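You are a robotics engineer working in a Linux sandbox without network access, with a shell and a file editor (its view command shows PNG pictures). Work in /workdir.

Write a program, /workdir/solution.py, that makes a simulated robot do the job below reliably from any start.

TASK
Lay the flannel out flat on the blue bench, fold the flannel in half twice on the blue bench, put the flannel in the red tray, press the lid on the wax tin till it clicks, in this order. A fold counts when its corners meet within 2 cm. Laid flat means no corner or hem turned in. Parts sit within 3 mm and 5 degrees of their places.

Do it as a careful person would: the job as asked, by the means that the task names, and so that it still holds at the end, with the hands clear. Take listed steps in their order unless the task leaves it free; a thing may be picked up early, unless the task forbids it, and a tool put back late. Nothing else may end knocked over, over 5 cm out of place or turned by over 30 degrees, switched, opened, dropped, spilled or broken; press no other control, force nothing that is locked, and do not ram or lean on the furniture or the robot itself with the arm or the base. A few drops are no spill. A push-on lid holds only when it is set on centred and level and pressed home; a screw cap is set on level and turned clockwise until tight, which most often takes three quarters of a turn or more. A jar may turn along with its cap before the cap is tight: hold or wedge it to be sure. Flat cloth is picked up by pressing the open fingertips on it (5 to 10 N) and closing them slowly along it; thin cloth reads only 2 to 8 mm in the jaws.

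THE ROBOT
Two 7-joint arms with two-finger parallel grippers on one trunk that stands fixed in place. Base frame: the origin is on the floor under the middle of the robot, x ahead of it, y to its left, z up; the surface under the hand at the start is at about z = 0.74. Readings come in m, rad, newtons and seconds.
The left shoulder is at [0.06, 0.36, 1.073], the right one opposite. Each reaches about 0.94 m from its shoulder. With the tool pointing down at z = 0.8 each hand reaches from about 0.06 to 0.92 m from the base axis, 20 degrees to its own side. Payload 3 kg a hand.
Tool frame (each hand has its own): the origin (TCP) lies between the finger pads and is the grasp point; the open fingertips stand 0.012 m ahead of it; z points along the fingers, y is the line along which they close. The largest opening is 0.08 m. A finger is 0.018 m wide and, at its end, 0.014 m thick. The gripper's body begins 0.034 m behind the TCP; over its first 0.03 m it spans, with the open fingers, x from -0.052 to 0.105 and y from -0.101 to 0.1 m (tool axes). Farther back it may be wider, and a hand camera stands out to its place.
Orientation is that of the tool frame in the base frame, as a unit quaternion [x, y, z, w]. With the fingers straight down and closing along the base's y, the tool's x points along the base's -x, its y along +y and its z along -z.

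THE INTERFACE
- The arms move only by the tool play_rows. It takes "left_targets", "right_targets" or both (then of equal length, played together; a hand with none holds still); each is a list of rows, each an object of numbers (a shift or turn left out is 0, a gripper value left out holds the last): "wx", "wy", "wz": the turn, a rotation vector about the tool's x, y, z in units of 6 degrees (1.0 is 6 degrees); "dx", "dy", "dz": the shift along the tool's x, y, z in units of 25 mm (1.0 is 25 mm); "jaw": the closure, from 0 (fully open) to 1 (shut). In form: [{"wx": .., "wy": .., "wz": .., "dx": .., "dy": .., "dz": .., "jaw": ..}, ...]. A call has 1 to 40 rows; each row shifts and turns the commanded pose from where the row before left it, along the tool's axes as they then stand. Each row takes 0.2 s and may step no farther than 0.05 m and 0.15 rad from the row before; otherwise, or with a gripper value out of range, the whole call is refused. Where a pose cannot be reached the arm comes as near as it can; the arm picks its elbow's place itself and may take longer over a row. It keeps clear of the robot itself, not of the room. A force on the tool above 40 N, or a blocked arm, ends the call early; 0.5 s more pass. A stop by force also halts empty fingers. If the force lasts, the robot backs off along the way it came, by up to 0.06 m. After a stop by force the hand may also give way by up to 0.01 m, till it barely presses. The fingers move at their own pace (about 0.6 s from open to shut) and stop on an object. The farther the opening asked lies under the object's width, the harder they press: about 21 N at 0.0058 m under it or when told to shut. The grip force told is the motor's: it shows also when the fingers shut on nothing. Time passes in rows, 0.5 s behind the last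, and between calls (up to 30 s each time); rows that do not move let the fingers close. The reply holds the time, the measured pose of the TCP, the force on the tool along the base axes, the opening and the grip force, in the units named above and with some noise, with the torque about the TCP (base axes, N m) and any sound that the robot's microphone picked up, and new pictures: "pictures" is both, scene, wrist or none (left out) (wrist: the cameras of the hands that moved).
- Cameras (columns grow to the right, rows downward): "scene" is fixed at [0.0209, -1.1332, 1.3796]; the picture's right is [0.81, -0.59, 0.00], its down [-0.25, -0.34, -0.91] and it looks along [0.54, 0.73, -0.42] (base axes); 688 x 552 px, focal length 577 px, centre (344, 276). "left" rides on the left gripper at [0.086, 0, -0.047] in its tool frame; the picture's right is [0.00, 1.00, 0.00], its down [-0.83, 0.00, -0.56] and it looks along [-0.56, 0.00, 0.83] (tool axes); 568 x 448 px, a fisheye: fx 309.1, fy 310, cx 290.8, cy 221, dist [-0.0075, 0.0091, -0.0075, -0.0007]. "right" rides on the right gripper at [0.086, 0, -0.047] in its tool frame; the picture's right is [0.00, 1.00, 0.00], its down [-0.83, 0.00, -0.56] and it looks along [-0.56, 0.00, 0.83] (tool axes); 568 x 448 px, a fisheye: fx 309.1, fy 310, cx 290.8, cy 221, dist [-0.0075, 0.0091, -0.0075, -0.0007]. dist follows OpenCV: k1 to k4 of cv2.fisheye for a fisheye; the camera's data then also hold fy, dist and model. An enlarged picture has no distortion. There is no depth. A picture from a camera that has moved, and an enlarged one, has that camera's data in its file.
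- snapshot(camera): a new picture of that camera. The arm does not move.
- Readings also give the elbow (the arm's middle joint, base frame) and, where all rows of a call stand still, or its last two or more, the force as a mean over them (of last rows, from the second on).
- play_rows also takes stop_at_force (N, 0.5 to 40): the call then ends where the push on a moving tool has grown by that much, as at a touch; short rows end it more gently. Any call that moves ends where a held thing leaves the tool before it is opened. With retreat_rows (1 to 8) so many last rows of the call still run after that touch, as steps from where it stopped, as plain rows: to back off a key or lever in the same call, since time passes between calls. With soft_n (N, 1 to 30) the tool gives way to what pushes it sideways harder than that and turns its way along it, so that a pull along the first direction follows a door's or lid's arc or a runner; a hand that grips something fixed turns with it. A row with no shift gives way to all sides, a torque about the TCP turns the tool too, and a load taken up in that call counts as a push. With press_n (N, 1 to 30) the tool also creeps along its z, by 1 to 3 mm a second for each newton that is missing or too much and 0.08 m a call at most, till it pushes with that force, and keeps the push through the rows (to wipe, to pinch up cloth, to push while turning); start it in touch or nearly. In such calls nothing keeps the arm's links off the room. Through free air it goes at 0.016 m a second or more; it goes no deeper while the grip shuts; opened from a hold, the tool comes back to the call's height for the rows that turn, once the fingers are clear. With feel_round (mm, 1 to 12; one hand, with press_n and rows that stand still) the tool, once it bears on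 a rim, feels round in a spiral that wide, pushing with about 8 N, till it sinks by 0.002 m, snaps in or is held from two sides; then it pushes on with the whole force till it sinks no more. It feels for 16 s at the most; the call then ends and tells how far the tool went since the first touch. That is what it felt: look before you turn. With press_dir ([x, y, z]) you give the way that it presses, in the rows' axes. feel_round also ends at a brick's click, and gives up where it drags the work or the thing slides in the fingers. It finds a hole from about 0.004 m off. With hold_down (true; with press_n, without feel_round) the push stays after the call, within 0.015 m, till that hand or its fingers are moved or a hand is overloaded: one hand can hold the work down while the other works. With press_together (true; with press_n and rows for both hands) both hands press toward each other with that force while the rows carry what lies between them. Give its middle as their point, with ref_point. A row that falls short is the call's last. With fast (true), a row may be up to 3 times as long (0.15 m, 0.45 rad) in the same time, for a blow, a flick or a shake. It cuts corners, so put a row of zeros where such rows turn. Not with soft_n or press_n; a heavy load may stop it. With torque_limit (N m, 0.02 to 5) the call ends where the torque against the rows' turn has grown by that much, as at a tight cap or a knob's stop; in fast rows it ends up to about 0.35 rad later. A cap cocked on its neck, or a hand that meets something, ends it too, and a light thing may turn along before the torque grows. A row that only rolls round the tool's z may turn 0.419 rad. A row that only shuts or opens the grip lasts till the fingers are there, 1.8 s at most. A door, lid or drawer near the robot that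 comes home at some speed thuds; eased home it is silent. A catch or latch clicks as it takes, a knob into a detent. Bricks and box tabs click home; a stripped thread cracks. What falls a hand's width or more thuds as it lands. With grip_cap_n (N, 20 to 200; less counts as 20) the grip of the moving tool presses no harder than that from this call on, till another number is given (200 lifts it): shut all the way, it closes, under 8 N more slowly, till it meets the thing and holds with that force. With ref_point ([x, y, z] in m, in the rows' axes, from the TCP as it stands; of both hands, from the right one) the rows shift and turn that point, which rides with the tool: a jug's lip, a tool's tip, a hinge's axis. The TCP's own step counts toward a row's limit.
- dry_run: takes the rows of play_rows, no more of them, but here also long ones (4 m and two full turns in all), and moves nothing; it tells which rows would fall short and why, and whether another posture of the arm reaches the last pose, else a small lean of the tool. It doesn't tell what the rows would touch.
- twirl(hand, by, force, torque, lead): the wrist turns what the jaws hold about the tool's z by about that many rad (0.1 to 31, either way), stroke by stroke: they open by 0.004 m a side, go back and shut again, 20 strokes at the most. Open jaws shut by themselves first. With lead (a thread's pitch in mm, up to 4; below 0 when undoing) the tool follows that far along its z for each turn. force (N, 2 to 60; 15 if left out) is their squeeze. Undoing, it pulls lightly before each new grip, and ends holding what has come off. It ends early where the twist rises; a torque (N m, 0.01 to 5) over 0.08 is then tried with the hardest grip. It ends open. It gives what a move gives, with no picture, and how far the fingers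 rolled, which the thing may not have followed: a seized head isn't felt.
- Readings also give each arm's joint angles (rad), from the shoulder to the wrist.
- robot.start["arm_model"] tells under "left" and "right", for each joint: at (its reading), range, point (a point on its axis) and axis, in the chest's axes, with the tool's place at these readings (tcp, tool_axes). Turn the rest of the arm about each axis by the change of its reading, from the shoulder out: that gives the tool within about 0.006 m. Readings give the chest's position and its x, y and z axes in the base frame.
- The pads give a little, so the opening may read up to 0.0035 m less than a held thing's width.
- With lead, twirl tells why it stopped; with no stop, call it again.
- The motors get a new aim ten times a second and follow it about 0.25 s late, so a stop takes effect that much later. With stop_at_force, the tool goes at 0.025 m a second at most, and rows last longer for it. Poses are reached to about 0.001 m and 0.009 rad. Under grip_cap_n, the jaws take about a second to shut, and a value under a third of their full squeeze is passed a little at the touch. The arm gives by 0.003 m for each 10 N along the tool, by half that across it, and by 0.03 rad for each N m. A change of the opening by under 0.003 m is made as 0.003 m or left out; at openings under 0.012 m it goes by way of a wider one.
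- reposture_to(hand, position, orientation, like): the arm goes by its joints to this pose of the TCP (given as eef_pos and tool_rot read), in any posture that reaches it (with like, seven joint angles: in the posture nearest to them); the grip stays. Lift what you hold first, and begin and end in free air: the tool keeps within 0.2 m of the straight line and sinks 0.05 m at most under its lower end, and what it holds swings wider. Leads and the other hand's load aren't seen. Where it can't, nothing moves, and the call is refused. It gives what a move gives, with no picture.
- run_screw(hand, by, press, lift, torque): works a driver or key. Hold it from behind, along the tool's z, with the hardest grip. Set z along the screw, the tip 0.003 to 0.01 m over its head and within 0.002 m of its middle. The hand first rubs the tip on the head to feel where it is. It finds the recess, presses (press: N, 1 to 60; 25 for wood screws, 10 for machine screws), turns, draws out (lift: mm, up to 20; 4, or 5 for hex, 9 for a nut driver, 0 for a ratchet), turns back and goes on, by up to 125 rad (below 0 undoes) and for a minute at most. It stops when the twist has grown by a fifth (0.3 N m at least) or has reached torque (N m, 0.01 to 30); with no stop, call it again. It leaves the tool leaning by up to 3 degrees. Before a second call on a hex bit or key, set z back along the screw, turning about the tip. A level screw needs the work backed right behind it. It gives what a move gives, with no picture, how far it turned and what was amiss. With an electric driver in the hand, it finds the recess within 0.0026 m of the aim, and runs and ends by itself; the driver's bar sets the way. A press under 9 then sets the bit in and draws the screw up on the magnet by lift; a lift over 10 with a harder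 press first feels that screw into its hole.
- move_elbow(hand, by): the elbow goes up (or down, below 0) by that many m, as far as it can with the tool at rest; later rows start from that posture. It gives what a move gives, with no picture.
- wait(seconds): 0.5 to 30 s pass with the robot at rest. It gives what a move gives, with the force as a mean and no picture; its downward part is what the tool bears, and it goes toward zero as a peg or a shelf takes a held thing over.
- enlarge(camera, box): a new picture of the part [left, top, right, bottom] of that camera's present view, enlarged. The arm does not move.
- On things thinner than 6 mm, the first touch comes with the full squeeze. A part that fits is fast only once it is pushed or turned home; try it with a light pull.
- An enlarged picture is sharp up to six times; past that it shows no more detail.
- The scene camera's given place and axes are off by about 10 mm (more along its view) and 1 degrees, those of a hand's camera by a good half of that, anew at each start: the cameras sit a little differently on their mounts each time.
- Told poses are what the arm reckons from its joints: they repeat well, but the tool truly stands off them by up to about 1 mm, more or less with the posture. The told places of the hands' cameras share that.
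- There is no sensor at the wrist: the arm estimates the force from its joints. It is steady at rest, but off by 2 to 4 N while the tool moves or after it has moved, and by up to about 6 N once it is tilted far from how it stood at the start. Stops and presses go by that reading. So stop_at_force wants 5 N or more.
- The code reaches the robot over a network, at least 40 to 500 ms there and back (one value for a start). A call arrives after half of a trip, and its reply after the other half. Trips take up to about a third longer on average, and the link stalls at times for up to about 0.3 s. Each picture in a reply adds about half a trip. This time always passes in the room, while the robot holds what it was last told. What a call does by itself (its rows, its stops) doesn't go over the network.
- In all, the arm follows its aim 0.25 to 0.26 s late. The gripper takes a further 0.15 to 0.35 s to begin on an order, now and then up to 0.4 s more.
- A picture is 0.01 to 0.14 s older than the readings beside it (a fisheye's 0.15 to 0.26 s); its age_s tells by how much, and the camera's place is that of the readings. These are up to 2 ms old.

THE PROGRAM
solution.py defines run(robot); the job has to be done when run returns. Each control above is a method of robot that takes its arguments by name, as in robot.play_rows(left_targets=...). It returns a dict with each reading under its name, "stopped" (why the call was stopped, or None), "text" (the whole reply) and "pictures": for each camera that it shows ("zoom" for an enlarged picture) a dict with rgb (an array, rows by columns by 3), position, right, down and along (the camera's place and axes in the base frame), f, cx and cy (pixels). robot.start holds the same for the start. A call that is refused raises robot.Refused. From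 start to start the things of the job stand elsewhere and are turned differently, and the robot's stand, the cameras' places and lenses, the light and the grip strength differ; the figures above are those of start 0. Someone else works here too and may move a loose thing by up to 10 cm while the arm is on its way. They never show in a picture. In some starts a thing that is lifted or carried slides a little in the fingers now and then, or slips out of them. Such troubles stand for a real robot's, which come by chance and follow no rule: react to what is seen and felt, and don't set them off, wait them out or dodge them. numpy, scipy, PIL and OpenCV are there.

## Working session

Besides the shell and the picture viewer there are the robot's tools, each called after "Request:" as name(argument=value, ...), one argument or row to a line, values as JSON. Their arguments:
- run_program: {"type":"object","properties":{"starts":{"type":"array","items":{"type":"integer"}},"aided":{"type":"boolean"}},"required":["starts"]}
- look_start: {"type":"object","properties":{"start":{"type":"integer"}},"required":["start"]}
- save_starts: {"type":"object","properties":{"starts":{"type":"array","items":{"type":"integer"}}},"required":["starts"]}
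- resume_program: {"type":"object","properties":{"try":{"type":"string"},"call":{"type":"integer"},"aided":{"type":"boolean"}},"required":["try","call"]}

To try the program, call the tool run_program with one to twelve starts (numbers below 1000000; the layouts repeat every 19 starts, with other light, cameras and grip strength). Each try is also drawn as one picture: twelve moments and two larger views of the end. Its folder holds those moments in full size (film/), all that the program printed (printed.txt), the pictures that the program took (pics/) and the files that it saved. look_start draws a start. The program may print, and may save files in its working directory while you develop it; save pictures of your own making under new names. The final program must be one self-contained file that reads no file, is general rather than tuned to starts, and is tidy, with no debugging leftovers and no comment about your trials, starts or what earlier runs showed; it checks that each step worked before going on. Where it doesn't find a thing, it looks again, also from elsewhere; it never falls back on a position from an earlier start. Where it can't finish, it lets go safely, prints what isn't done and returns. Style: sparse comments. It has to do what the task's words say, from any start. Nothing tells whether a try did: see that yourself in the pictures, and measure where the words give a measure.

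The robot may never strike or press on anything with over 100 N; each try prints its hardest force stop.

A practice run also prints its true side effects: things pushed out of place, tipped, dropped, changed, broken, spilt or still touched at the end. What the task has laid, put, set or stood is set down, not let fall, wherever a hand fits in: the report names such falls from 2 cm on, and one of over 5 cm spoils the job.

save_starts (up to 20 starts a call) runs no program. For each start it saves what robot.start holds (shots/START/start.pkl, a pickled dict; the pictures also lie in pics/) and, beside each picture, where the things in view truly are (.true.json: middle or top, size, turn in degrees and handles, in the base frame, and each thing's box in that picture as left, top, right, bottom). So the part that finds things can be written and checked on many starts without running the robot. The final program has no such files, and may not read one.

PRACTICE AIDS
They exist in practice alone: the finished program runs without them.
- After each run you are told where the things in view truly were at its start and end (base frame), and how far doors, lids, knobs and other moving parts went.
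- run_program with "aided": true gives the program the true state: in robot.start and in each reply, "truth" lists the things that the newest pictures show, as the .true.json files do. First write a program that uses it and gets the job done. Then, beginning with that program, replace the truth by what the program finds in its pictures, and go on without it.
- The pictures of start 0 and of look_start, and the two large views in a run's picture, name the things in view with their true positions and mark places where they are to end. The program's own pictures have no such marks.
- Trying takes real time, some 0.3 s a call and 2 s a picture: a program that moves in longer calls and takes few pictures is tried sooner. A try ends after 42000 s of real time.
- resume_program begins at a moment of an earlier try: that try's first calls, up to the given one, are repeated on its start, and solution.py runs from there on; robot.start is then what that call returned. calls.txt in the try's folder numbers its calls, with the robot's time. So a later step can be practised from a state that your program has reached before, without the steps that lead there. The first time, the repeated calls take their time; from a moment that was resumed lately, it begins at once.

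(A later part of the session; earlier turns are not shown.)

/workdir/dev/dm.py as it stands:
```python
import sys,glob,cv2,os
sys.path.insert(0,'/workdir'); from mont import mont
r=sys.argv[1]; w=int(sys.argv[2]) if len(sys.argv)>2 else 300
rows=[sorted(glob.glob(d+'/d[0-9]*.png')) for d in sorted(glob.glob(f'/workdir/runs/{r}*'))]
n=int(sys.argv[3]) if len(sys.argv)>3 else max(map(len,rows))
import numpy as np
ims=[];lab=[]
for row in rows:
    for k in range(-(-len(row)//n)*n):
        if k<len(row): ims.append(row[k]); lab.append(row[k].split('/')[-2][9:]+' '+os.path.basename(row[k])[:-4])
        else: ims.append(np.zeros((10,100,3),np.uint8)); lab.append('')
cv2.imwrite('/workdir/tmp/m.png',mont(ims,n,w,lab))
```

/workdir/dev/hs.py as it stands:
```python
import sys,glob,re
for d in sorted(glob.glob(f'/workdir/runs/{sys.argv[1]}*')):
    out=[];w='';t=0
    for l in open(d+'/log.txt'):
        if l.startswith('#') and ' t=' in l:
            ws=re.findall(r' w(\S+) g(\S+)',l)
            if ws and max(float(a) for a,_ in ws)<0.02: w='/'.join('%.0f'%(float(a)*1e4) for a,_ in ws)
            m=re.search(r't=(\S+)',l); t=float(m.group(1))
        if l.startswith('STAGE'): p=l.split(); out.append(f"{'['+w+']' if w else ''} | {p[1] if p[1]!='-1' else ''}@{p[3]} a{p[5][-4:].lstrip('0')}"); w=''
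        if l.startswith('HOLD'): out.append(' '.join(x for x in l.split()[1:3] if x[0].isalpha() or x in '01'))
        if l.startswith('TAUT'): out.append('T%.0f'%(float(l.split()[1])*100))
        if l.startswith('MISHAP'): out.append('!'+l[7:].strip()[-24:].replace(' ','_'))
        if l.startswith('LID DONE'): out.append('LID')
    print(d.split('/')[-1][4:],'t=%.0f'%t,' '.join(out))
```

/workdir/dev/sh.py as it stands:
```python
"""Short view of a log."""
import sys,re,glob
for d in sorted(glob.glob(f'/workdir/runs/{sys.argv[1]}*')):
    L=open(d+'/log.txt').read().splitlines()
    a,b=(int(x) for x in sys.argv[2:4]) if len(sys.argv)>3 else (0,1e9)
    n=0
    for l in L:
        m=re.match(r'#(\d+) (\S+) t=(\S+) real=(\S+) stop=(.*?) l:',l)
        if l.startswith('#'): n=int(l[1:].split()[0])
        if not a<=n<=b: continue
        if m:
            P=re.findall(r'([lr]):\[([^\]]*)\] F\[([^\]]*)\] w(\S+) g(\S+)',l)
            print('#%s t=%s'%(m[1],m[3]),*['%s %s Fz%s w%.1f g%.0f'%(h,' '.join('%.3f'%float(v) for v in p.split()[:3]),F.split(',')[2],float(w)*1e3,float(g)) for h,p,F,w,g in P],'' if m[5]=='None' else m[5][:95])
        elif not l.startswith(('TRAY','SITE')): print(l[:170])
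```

View /workdir/tmp/m.png

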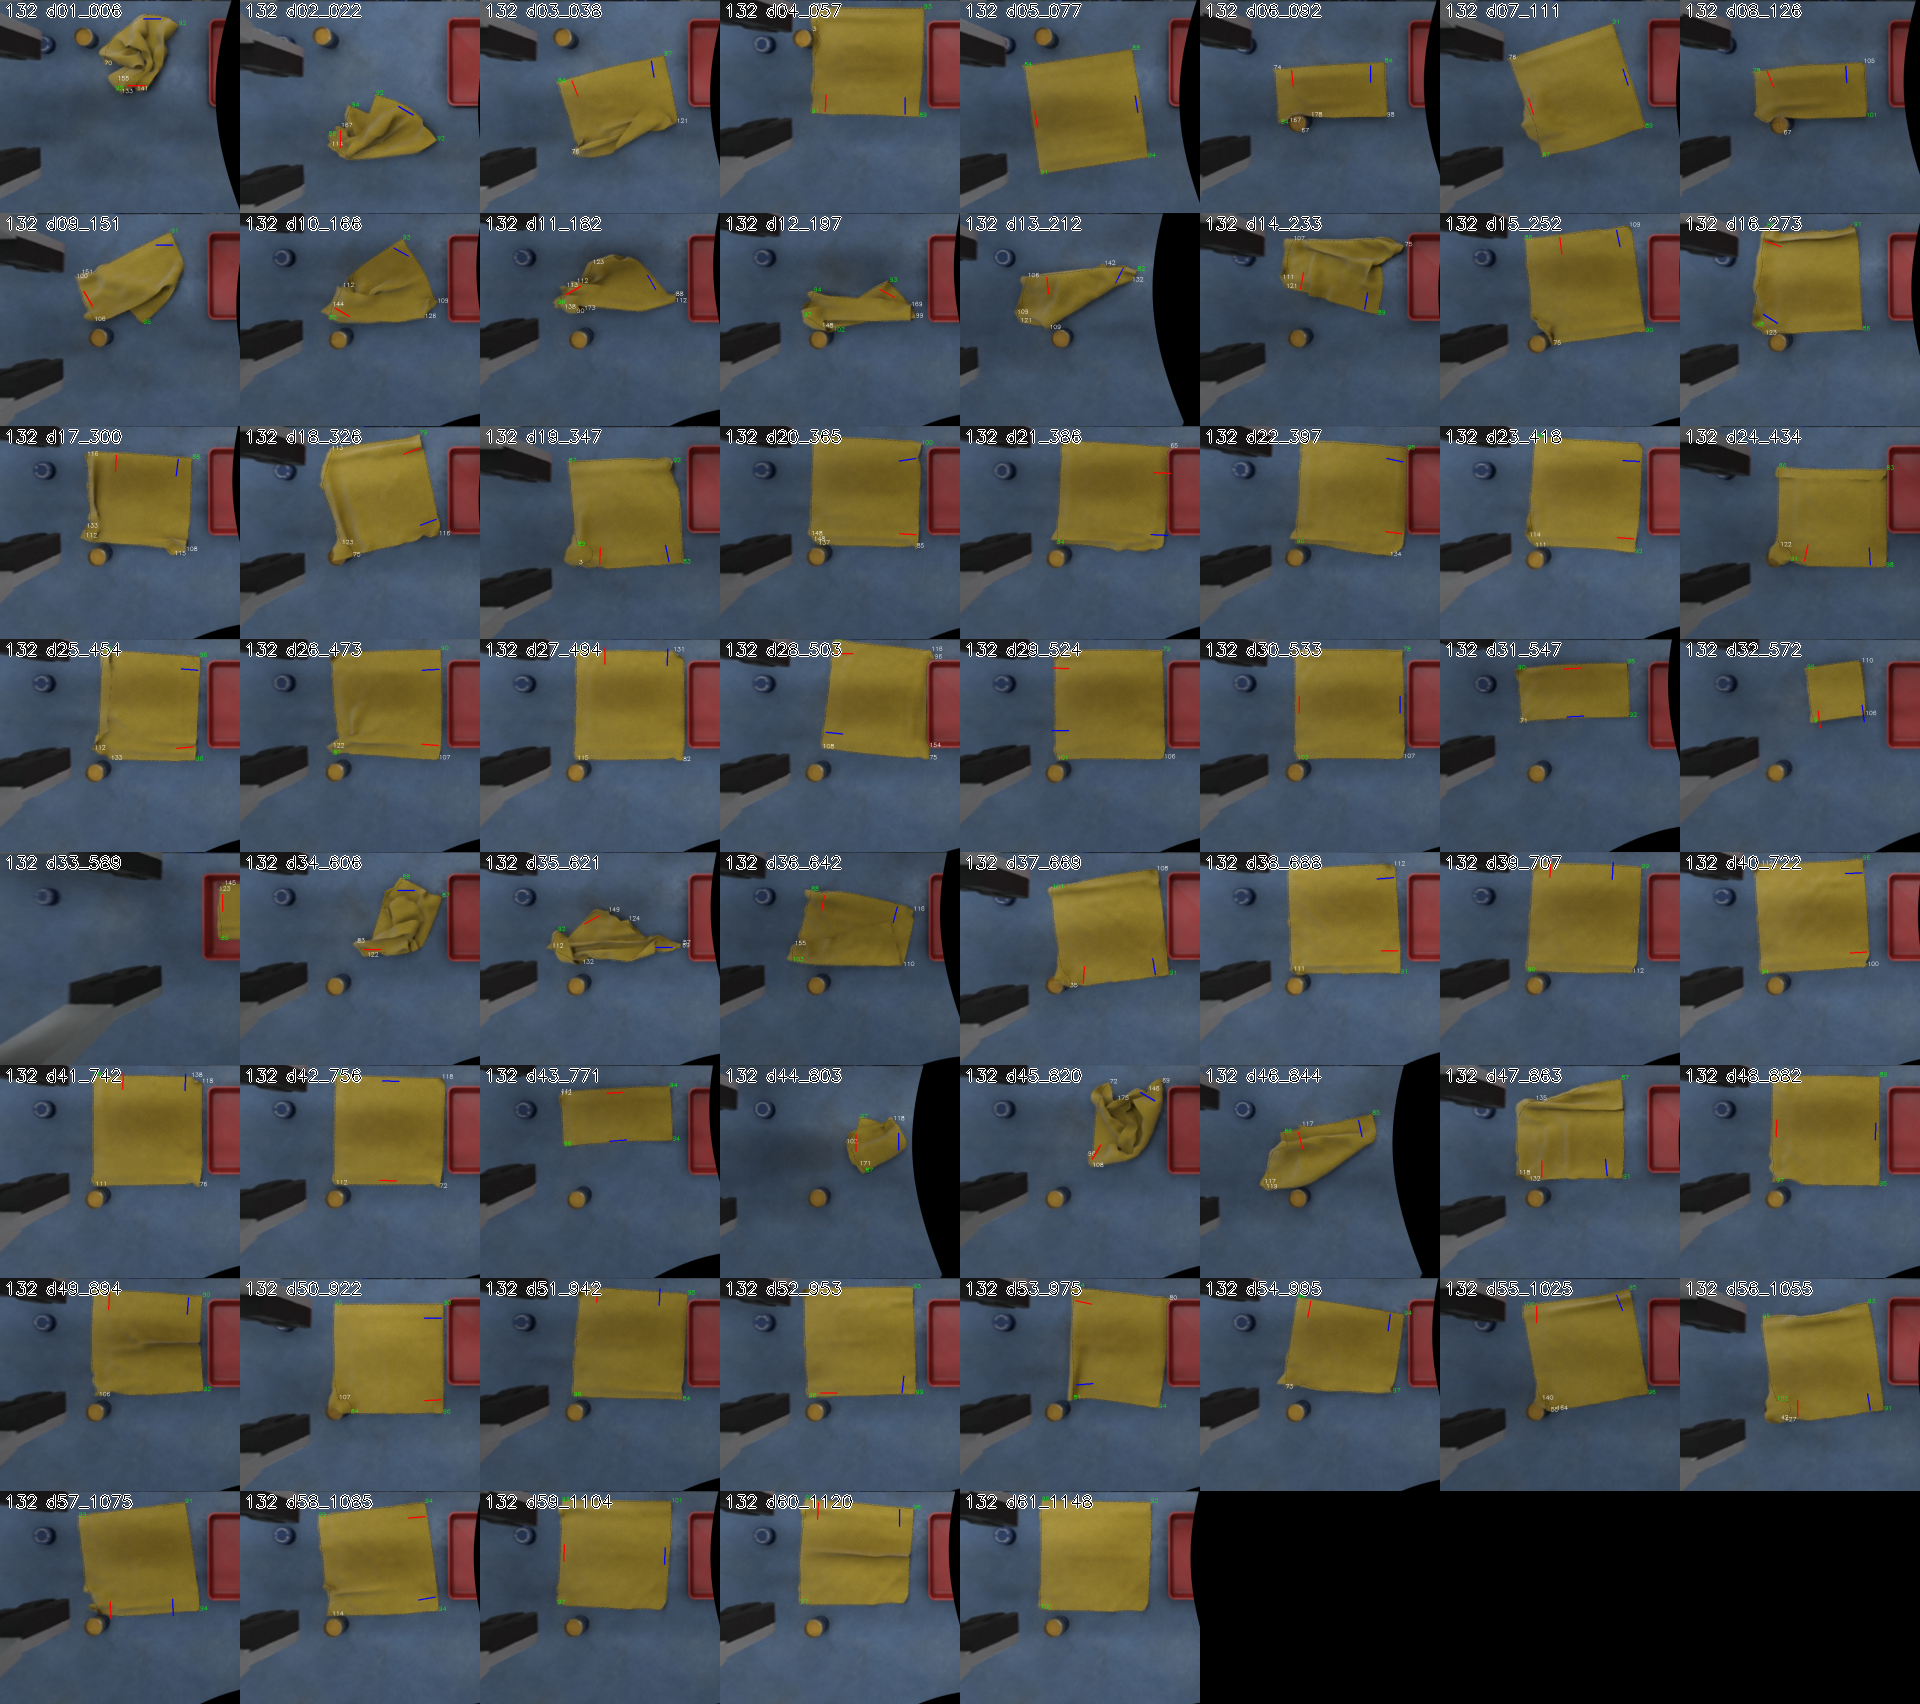

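```bash
cd /workdir; grep -n "BENCH\|SITE\|HOLD\|LAY \|STAGE" runs/060_start132/log.txt | head -40 | cut -c1-220; python3 dev/sh.py 060_start132 76 91; ls runs/060_start132/pics | head -50
```

```text
6:BENCH 0.262 (array([0.45 , 0.278]), 0) [ 0.374 -0.204] [ 0.388 -0.34 ]
13:STAGE -1 call 5 area 0.30
15:HOLD rim  (array([ 0.3076, -0.0172]), array([0., 1.])) (array([ 0.5116, -0.0652]), array([0., 1.])) 76.75948008481282 0.20957099035887577 [-76.7595 103.2405] h 6/18
32:SITE -1.281 [ 0.748 -0.006] 13 1 0.272 room 0.028 0.001 spare 0.042 0.067
34:LAY way 1  [ 0.748 -0.006] 13 from [ 0.3193 -0.105 ]
42:STAGE -1 call 21 area 0.38
44:HOLD rim  (array([0.5882, 0.0241]), array([0.5  , 0.866])) (array([ 0.6742, -0.1739]), array([1., 0.])) 23.477399892092933 0.21587033144922907 [-53.4774  66.5226] h 0/8
60:SITE -1.17 [ 0.694 -0.018] 19 1 0.297 room 0.034 0.001 spare 0.081 0.052
62:LAY way 1  [ 0.694 -0.018] 19 from [ 0.278  -0.1612]
72:STAGE -1 call 37 area 0.70
74:HOLD whole  (array([ 0.5202, -0.1916]), array([0.935 , 0.3545])) (array([0.4608, 0.045 ]), array([0.9855, 0.1695])) 14.089938512088679 0.24392075011758826 [-94.331   96.6739] h 3/3
87:SITE -1.279 [ 0.316 -0.024] 0 -1 0.244 room 0.003 0.06 spare 0.025 0.103
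89:LAY way -1  [ 0.316 -0.024] 0 from [ 0.796 -0.024]
104:STAGE -1 call 56 area 0.98
106:HOLD whole  (array([0.5733, 0.0833]), array([-1.    , -0.0054])) (array([ 0.565 , -0.1586]), array([-0.9989,  0.0462])) -1.9520176644419394 0.24202908338321205 [-87.741   89.3058] h 2/5
119:SITE -1.23 [ 0.718 -0.078] 8 1 0.245 room 0.042 0.0 spare 0.079 0.049
121:LAY way 1 edge [ 0.718 -0.078] 8 from [ 0.1954 -0.1514]
141:STAGE 0 call 76 area 1.02
142:SITE -1.198 [ 0.598 -0.078] 4 1 0.309 room 0.062 0.001 spare 0.098 0.062
145:HOLD fold 0 [ 0.5912 -0.0958] 8.784891168610898 to [ 0.598 -0.078] 4
166:STAGE -1 call 91 area 0.50
168:HOLD hem  (array([0.4759, 0.0386]), array([ 0.9999, -0.0162])) (array([ 0.4897, -0.1992]), array([0.9928, 0.12  ])) 3.308061637092578 0.23822448028229337 [-94.2343  93.5827] h 5/8
182:SITE -1.254 [ 0.412 -0.096] 19 -1 0.233 room 0.016 0.083 spare 0.052 -0.002
184:LAY way -1  [ 0.412 -0.096] 19 from [0.7618 0.0245]
201:STAGE 0 call 110 area 0.99
202:SITE -1.198 [ 0.598 -0.078] 4 1 0.301 room 0.062 0.001 spare 0.098 0.062
205:HOLD fold 0 [ 0.5307 -0.0599] 17.609774688802418 to [ 0.598 -0.078] 4
228:STAGE -1 call 125 area 0.50
230:HOLD hem  (array([ 0.4923, -0.2051]), array([0.9245, 0.3813])) (array([0.4767, 0.0255]), array([0.9984, 0.0559])) 3.856670314356876 0.23109256559118296 [-90.6525 108.5574] h 9/13
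254:SITE -1.215 [ 0.406 -0.096] 19 -1 0.226 room 0.013 0.079 spare 0.05 0.005
256:LAY way -1  [ 0.406 -0.096] 19 from [0.7653 0.0277]
274:STAGE -1 call 150 area 0.50
276:HOLD rim  (array([ 0.511 , -0.2122]), array([0.866, 0.5  ])) (array([0.347 , 0.0198]), array([0., 1.])) 35.25635871296285 0.2841126537132762 [-35.2564  84.7436] h 4/3
291:SITE -1.294 [ 0.58  -0.048] 0 1 0.286 room 0.004 0.08 spare 0.091 0.012
293:LAY way 1  [ 0.58  -0.048] 0 from [ 0.252 -0.048]
301:STAGE -1 call 165 area 0.48
303:HOLD rim  (array([0.3689, 0.0101]), array([0.5  , 0.866])) (array([ 0.5529, -0.1699]), array([0.5  , 0.866])) 45.62959860841028 0.2574024086911387 [-75.6296 104.3704] h 2/13
321:SITE -1.279 [ 0.574 -0.054] 0 1 0.31 room 0.005 0.08 spare 0.088 0.011
323:LAY way 1  [ 0.574 -0.054] 0 from [ 0.252 -0.054]
331:STAGE -1 call 181 area 0.35
#76 t=177.2 l 0.572 0.052 1.077 Fz 0.0 w45.0 g0 r 0.569 -0.247 1.076 Fz 0.3 w44.8 g0 
SHAPE 0 off [0.0019 0.0024 0.0045 0.0021] stray 0.0021 blunt 0.0031 skew 0.0039 area 1.022 [[0.402, 0.044], [0.452, -0.284], [0.781, -0.237], [0.73, 0.093]]
CORNERS [0.0002 0.0001 0.0011 0.0016] [-0.001   0.004  -0.0026 -0.0009] 0.0
STAGE 0 call 76 area 1.02
#77 dry 25 every row is in reach
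STATE 5 call 77 area 1.02 [(84, 1.5, 0.21, (331, 334)), (92, 2.0, 0.14, (332, 332)), (95, 1.4, 0.21, (332, 332)), (89, 1.8, 0.21, (333, 332))]
HOLD fold 0 [ 0.5912 -0.0958] 8.784891168610898 to [ 0.598 -0.078] 4
#78 t=179.6 l 0.567 0.059 0.840 Fz 0.7 w37.0 g0 r 0.615 -0.249 0.840 Fz -0.5 w36.9 g0 
#79 t=181.1 l 0.568 0.057 0.766 Fz 1.7 w37.0 g0 r 0.615 -0.248 0.766 Fz 0.8 w36.9 g0 
#80 t=182.3 l 0.568 0.057 0.755 Fz 2.4 w37.0 g0 r 0.614 -0.249 0.754 Fz 2.5 w36.9 g0 
#81 t=183.5 l 0.568 0.057 0.754 Fz 8.0 w37.0 g0 r 0.615 -0.249 0.754 Fz 7.5 w36.9 g0 
    TORQUE [-0.08, 0.07, 0.24] [0.03, 0.1, -0.05]
#82 t=186.4 l 0.568 0.056 0.754 Fz 7.2 w2.5 g26 r 0.615 -0.248 0.754 Fz 8.3 w2.5 g26 
    TORQUE [-0.11, 0.18, 0.27] [-0.07, 0.09, -0.15]
#83 t=187.3 l 0.567 0.058 0.776 Fz 0.5 w2.5 g26 r 0.614 -0.249 0.775 Fz 0.8 w2.5 g27 
#84 t=189.1 l 0.567 0.058 0.954 Fz 1.4 w2.5 g26 r 0.614 -0.248 0.955 Fz 0.6 w2.5 g26 
#85 t=193.0 l 0.201 0.048 0.954 Fz 0.8 w2.5 g26 r 0.223 -0.259 0.954 Fz -1.4 w2.5 g26 
#86 t=199.9 l 0.588 0.077 0.768 Fz 0.8 w2.5 g26 r 0.608 -0.233 0.765 Fz 0.3 w2.5 g26 
#87 t=202.4 l 0.601 0.077 0.768 Fz 0.8 w30.0 g0 r 0.621 -0.232 0.765 Fz 0.3 w30.0 g0 
#88 t=204.1 l 0.622 0.078 0.760 Fz 0.6 w30.0 g0 r 0.643 -0.231 0.757 Fz -0.7 w30.0 g0 
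#89 t=205.1 l 0.622 0.080 0.819 Fz -0.5 w30.0 g0 r 0.643 -0.230 0.817 Fz -0.1 w30.0 g0 
#90 t=207.7 l 0.516 0.065 1.081 Fz 0.7 w45.0 g0 r 0.517 -0.234 1.081 Fz -0.2 w45.0 g0 
#91 t=209.9 l 0.516 0.065 1.080 Fz 0.7 w45.0 g0 r 0.518 -0.234 1.080 Fz 0.7 w45.0 g0 
SHAPE 1 off [ 0.0027  0.0001 -0.0011 -0.0034] stray 0.0292 blunt 0.0046 skew 0.0012 area 0.498 [[0.439, 0.079], [0.46, -0.253], [0.624, -0.24], [0.6, 0.088]]
SHAPE 0 off [ 0.0027 -0.1649 -0.0011 -0.1684] stray 0.0292 blunt 0.0046 skew 0.0012 area 0.498 [[0.439, 0.079], [0.46, -0.253], [0.624, -0.24], [0.6, 0.088]]
STAGE -1 call 91 area 0.50
000_left.json
000_left.png
000_right.json
000_right.png
000_scene.json
000_scene.png
001_left.json
001_left.png
001_right.json
001_right.png
002_left.json
002_left.png
002_right.json
002_right.png
004_left.json
004_left.png
004_right.json
004_right.png
010_left.json
010_left.png
010_right.json
010_right.png
028_left.json
028_left.png
028_right.json
028_right.png
031_left.json
031_left.png
031_right.json
031_right.png
048_left.json
048_left.png
048_right.json
048_right.png
052_left.json
052_left.png
052_right.json
052_right.png
073_left.json
073_left.png
073_right.json
073_right.png
077_left.json
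077_left.png
077_right.json
077_right.png
097_left.json
097_left.png
097_right.json
097_right.png
```

```bash
cd /workdir; python3 dev/hs.py 060_start127 2>&1 | tail -20; python3 dev/dm.py 060_start127 240 8; grep "BENCH" runs/060_start127/log.txt; python3 dev/sh.py 060_start127 396 420 | cut -c1-260
```

```text
start127 t=2404  | @5 a.30 rim T19 [50/22] | @19 a.29 rim T24 [25/32] | @37 a.66 rim T28 [29/36] | @55 a.69 hem T25 [126/130] | @74 a1.01 hem T24 [130/122] | @94 a1.00 wipe right !n_the_way_of_the_fingers [0/0] | @106 a1.01 hem T20 [122/130] | @125 a1.00 hem over T24 [25/29] | @140 a.91 rim T27 [25/25] | @156 a.91 hem T24 [126/130] | @175 a.98 wipe left [0/0] | @184 a.98 hem T20 [126/133] | @204 a.98 wipe left [0/0] | @214 a.98 hem !a_pinch_has_missed [0/25] | @225 a.95 rim T24 [25/25] | @241 a.91 hem T16 [126/130] | @261 a.83 hem T23 [130/130] | @282 a.97 whole T25 [126/130] | 0@301 a1.02 fold 0 [22/29] | @315 a.51 hem T26 [122/130] | @335 a1.02 hem !a_pinch_has_missed [0/25] | @344 a.95 hem T22 [126/122] | @364 a.96 hem T25 [130/126] | 0@382 a1.02 fold 0 [25/25] | 1@396 a.51 hem T25 [130/126] | 0@427 a1.02 fold 0 [25/18] | @442 a.51 hem T24 [130/133] | @461 a.57 rim T38 [25/22] | @477 a.47 hem T18 [126/130] | @497 a.42 rim T34 [43/25] | @512 a.48 rim T28 [29/25] | @528 a.72 hem T23 [126/126] | @547 a1.00 whole T25 [133/126] | 0@566 a1.02 fold 0 [25/29] | 1@580 a.51 fold 1 !n_the_way_of_the_fingers  | @597 a.51 shake right !n_the_way_of_the_fingers  | @623 a.52 hem T25 [126/126] | @646 a.57 rim T26 [18/47] | @662 a.53 whole !a_pinch_has_missed [25/0] | @672 a.54 rim !and_has_lost_the_flannel [0/29] | @689 a.28 rim T29 [29/18] | @704 a.62 hem T20 [126/122] | @723 a.92 hem !a_pinch_has_missed [25/0] | @733 a.87 hem T18 [126/130] | @753 a.93 hem T24 [126/130] | @771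 a1.00 whole over T25 [25/22] | @786 a.91 rim T25 [29/29] | @810 a.78 whole !a_pinch_has_missed [25/0] | @821 a.76 whole T21 [130/126] | @843 a.91 hem !a_pinch_has_missed [25/0] | @853 a.88 hem T21 [126/126] | 0@872 a1.00 fold 0 !a_pinch_has_missed [18/0] | @883 a.93 hem T23 [126/133] | @904 a1.01 wipe left [0/0] | 0@913 a1.01 fold 0 [25/25] | 1@928 a.51 whole T25 [126/130] | @959 a1.01 wipe left [0/0] | 0@968 a1.01 fold 0 [25/25] | 1@982 a.51 whole T26 [126/130] | @1014 a1.02 wipe left
BENCH 0.40800000000000003 (array([0.602, 0.132]), 0) [ 0.632 -0.438] [ 0.748 -0.598]
#396 t=978.8 l 0.511 -0.042 1.081 Fz -1.9 w45.4 g0 r 0.511 -0.341 1.080 Fz -0.5 w45.4 g0 
SHAPE 1 off [ 0.0051  0.001  -0.0009  0.0025] stray 0.0061 blunt 0.0064 skew 0.0014 area 0.513 [[0.445, -0.025], [0.445, -0.36], [0.611, -0.356], [0.613, -0.027]]
RIDGE 4.5 [0.0041 0.0064 0.0004 0.0003]
STAGE 1 call 396 area 0.51
#397 dry 33 left hand would fall short: row 13, 14 (row 13: the arm would meet the other arm; short by 0.042 m and 0.0 rad; another posture of the arm reaches the last po
#398 dry 33 left hand would fall short: row 13, 14 (row 13: the arm would meet the other arm; short by 0.042 m and 0.0 rad; another posture of the arm reaches the last po
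#399 dry 32 left hand would fall short: row 13, 14 (row 13: the arm would meet the other arm; short by 0.042 m and 0.0 rad; another posture of the arm reaches the last po
#400 dry 33 left hand would fall short: row 13, 14, 15 (row 13: the arm is stretched; short by 0.075 m and 0.0 rad; another posture of the arm reaches the last pose)
#401 dry 33 left hand would fall short: row 13, 14, 15 (row 13: the arm is stretched; short by 0.075 m and 0.0 rad; another posture of the arm reaches the last pose)
#402 dry 32 left hand would fall short: row 13, 14, 15 (row 13: the arm is stretched; short by 0.075 m and 0.0 rad; another posture of the arm reaches the last pose)
#403 dry 33 left hand would fall short: row 12 (row 12: the arm would meet the other arm; short by 0.016 m and 0.087 rad; another posture of the arm reaches the last pose
#404 dry 32 left hand would fall short: row 12 (row 12: the arm would meet the other arm; short by 0.016 m and 0.087 rad; another posture of the arm reaches the last pose
#405 dry 33 left hand would fall short: row 12 (row 12: the arm would meet the other arm; short by 0.016 m and 0.087 rad; another posture of the arm reaches the last pose
#406 dry 33 left hand would fall short: row 15 (row 15: the arm would meet the other arm; short by 0.03 m and 0.0 rad; another posture of the arm reaches the last pose)
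#407 dry 32 left hand would fall short: row 15 (row 15: the arm would meet the other arm; short by 0.03 m and 0.0 rad; another posture of the arm reaches the last pose)
#408 dry 33 left hand would fall short: row 15 (row 15: the arm would meet the other arm; short by 0.03 m and 0.0 rad; another posture of the arm reaches the last pose)
#409 dry 17 every row is in reach
HOLD hem  (array([ 0.4812, -0.0681]), array([ 0.9978, -0.066 ])) (array([ 0.4804, -0.3064]), array([0.9995, 0.0325])) -0.1833114377234324 0.23825568198160113 [-93.6034  9
STATE 25 call 409 area 0.51 [(94, 0.7, 0.45, False), (94, 1.0, 0.19, (162, 327)), (90, 1.5, 0.01, (328, 164)), (87, 1.7, 0.22, (164, 337))]
#410 t=988.4 l 0.481 -0.068 0.841 Fz -1.7 w45.4 g0 r 0.481 -0.306 0.840 Fz -3.0 w45.4 g0 
#411 t=990.3 l 0.481 -0.069 0.765 Fz -0.2 w45.4 g0 r 0.480 -0.306 0.765 Fz -1.4 w45.4 g0 
#412 t=992.0 l 0.482 -0.068 0.755 Fz -0.8 w45.4 g0 r 0.481 -0.306 0.755 Fz -0.6 w45.4 g0 stopped in row 3 (right hand): the force on the tool changed by as much as was asked; the comma
#413 t=994.1 l 0.482 -0.068 0.755 Fz 6.0 w44.6 g0 r 0.482 -0.306 0.755 Fz 5.3 w44.3 g0 
    TORQUE [0.09, -0.04, -0.12] [0.03, 0.06, -0.14]
#414 t=998.9 l 0.482 -0.069 0.755 Fz 7.0 w2.5 g13 r 0.481 -0.306 0.755 Fz 4.8 w2.5 g14 
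    TORQUE [0.16, -0.11, -0.11] [0.12, -0.04, -0.02]
#415 t=999.9 l 0.481 -0.068 0.775 Fz -1.2 w2.5 g13 r 0.479 -0.306 0.776 Fz -2.2 w2.5 g15 
#416 t=1003.5 l 0.552 0.017 1.124 Fz -1.4 w2.5 g13 r 0.549 -0.218 1.124 Fz -1.2 w2.5 g14 
#417 t=1005.0 l 0.551 0.023 1.123 Fz -2.0 w2.5 g13 r 0.549 -0.223 1.124 Fz 0.2 w2.5 g14 stopped in row 4 (right hand): the force on the tool changed by as much as was asked; the comma
TAUT 0.24620586914206574 2.95 was 0.23618695687788233
#418 dry 13 every row is in reach
LAY way -1  [ 0.516 -0.252] 19 from [ 0.9131 -0.1153]
#419 t=1009.9 l 0.874 -0.001 1.080 Fz 0.2 w2.5 g13 r 0.953 -0.231 1.077 Fz -3.5 w2.5 g14 
#420 t=1014.1 l 0.526 -0.125 0.764 Fz 0.9 w2.5 g13 r 0.605 -0.350 0.761 Fz -2.0 w2.5 g14 
```

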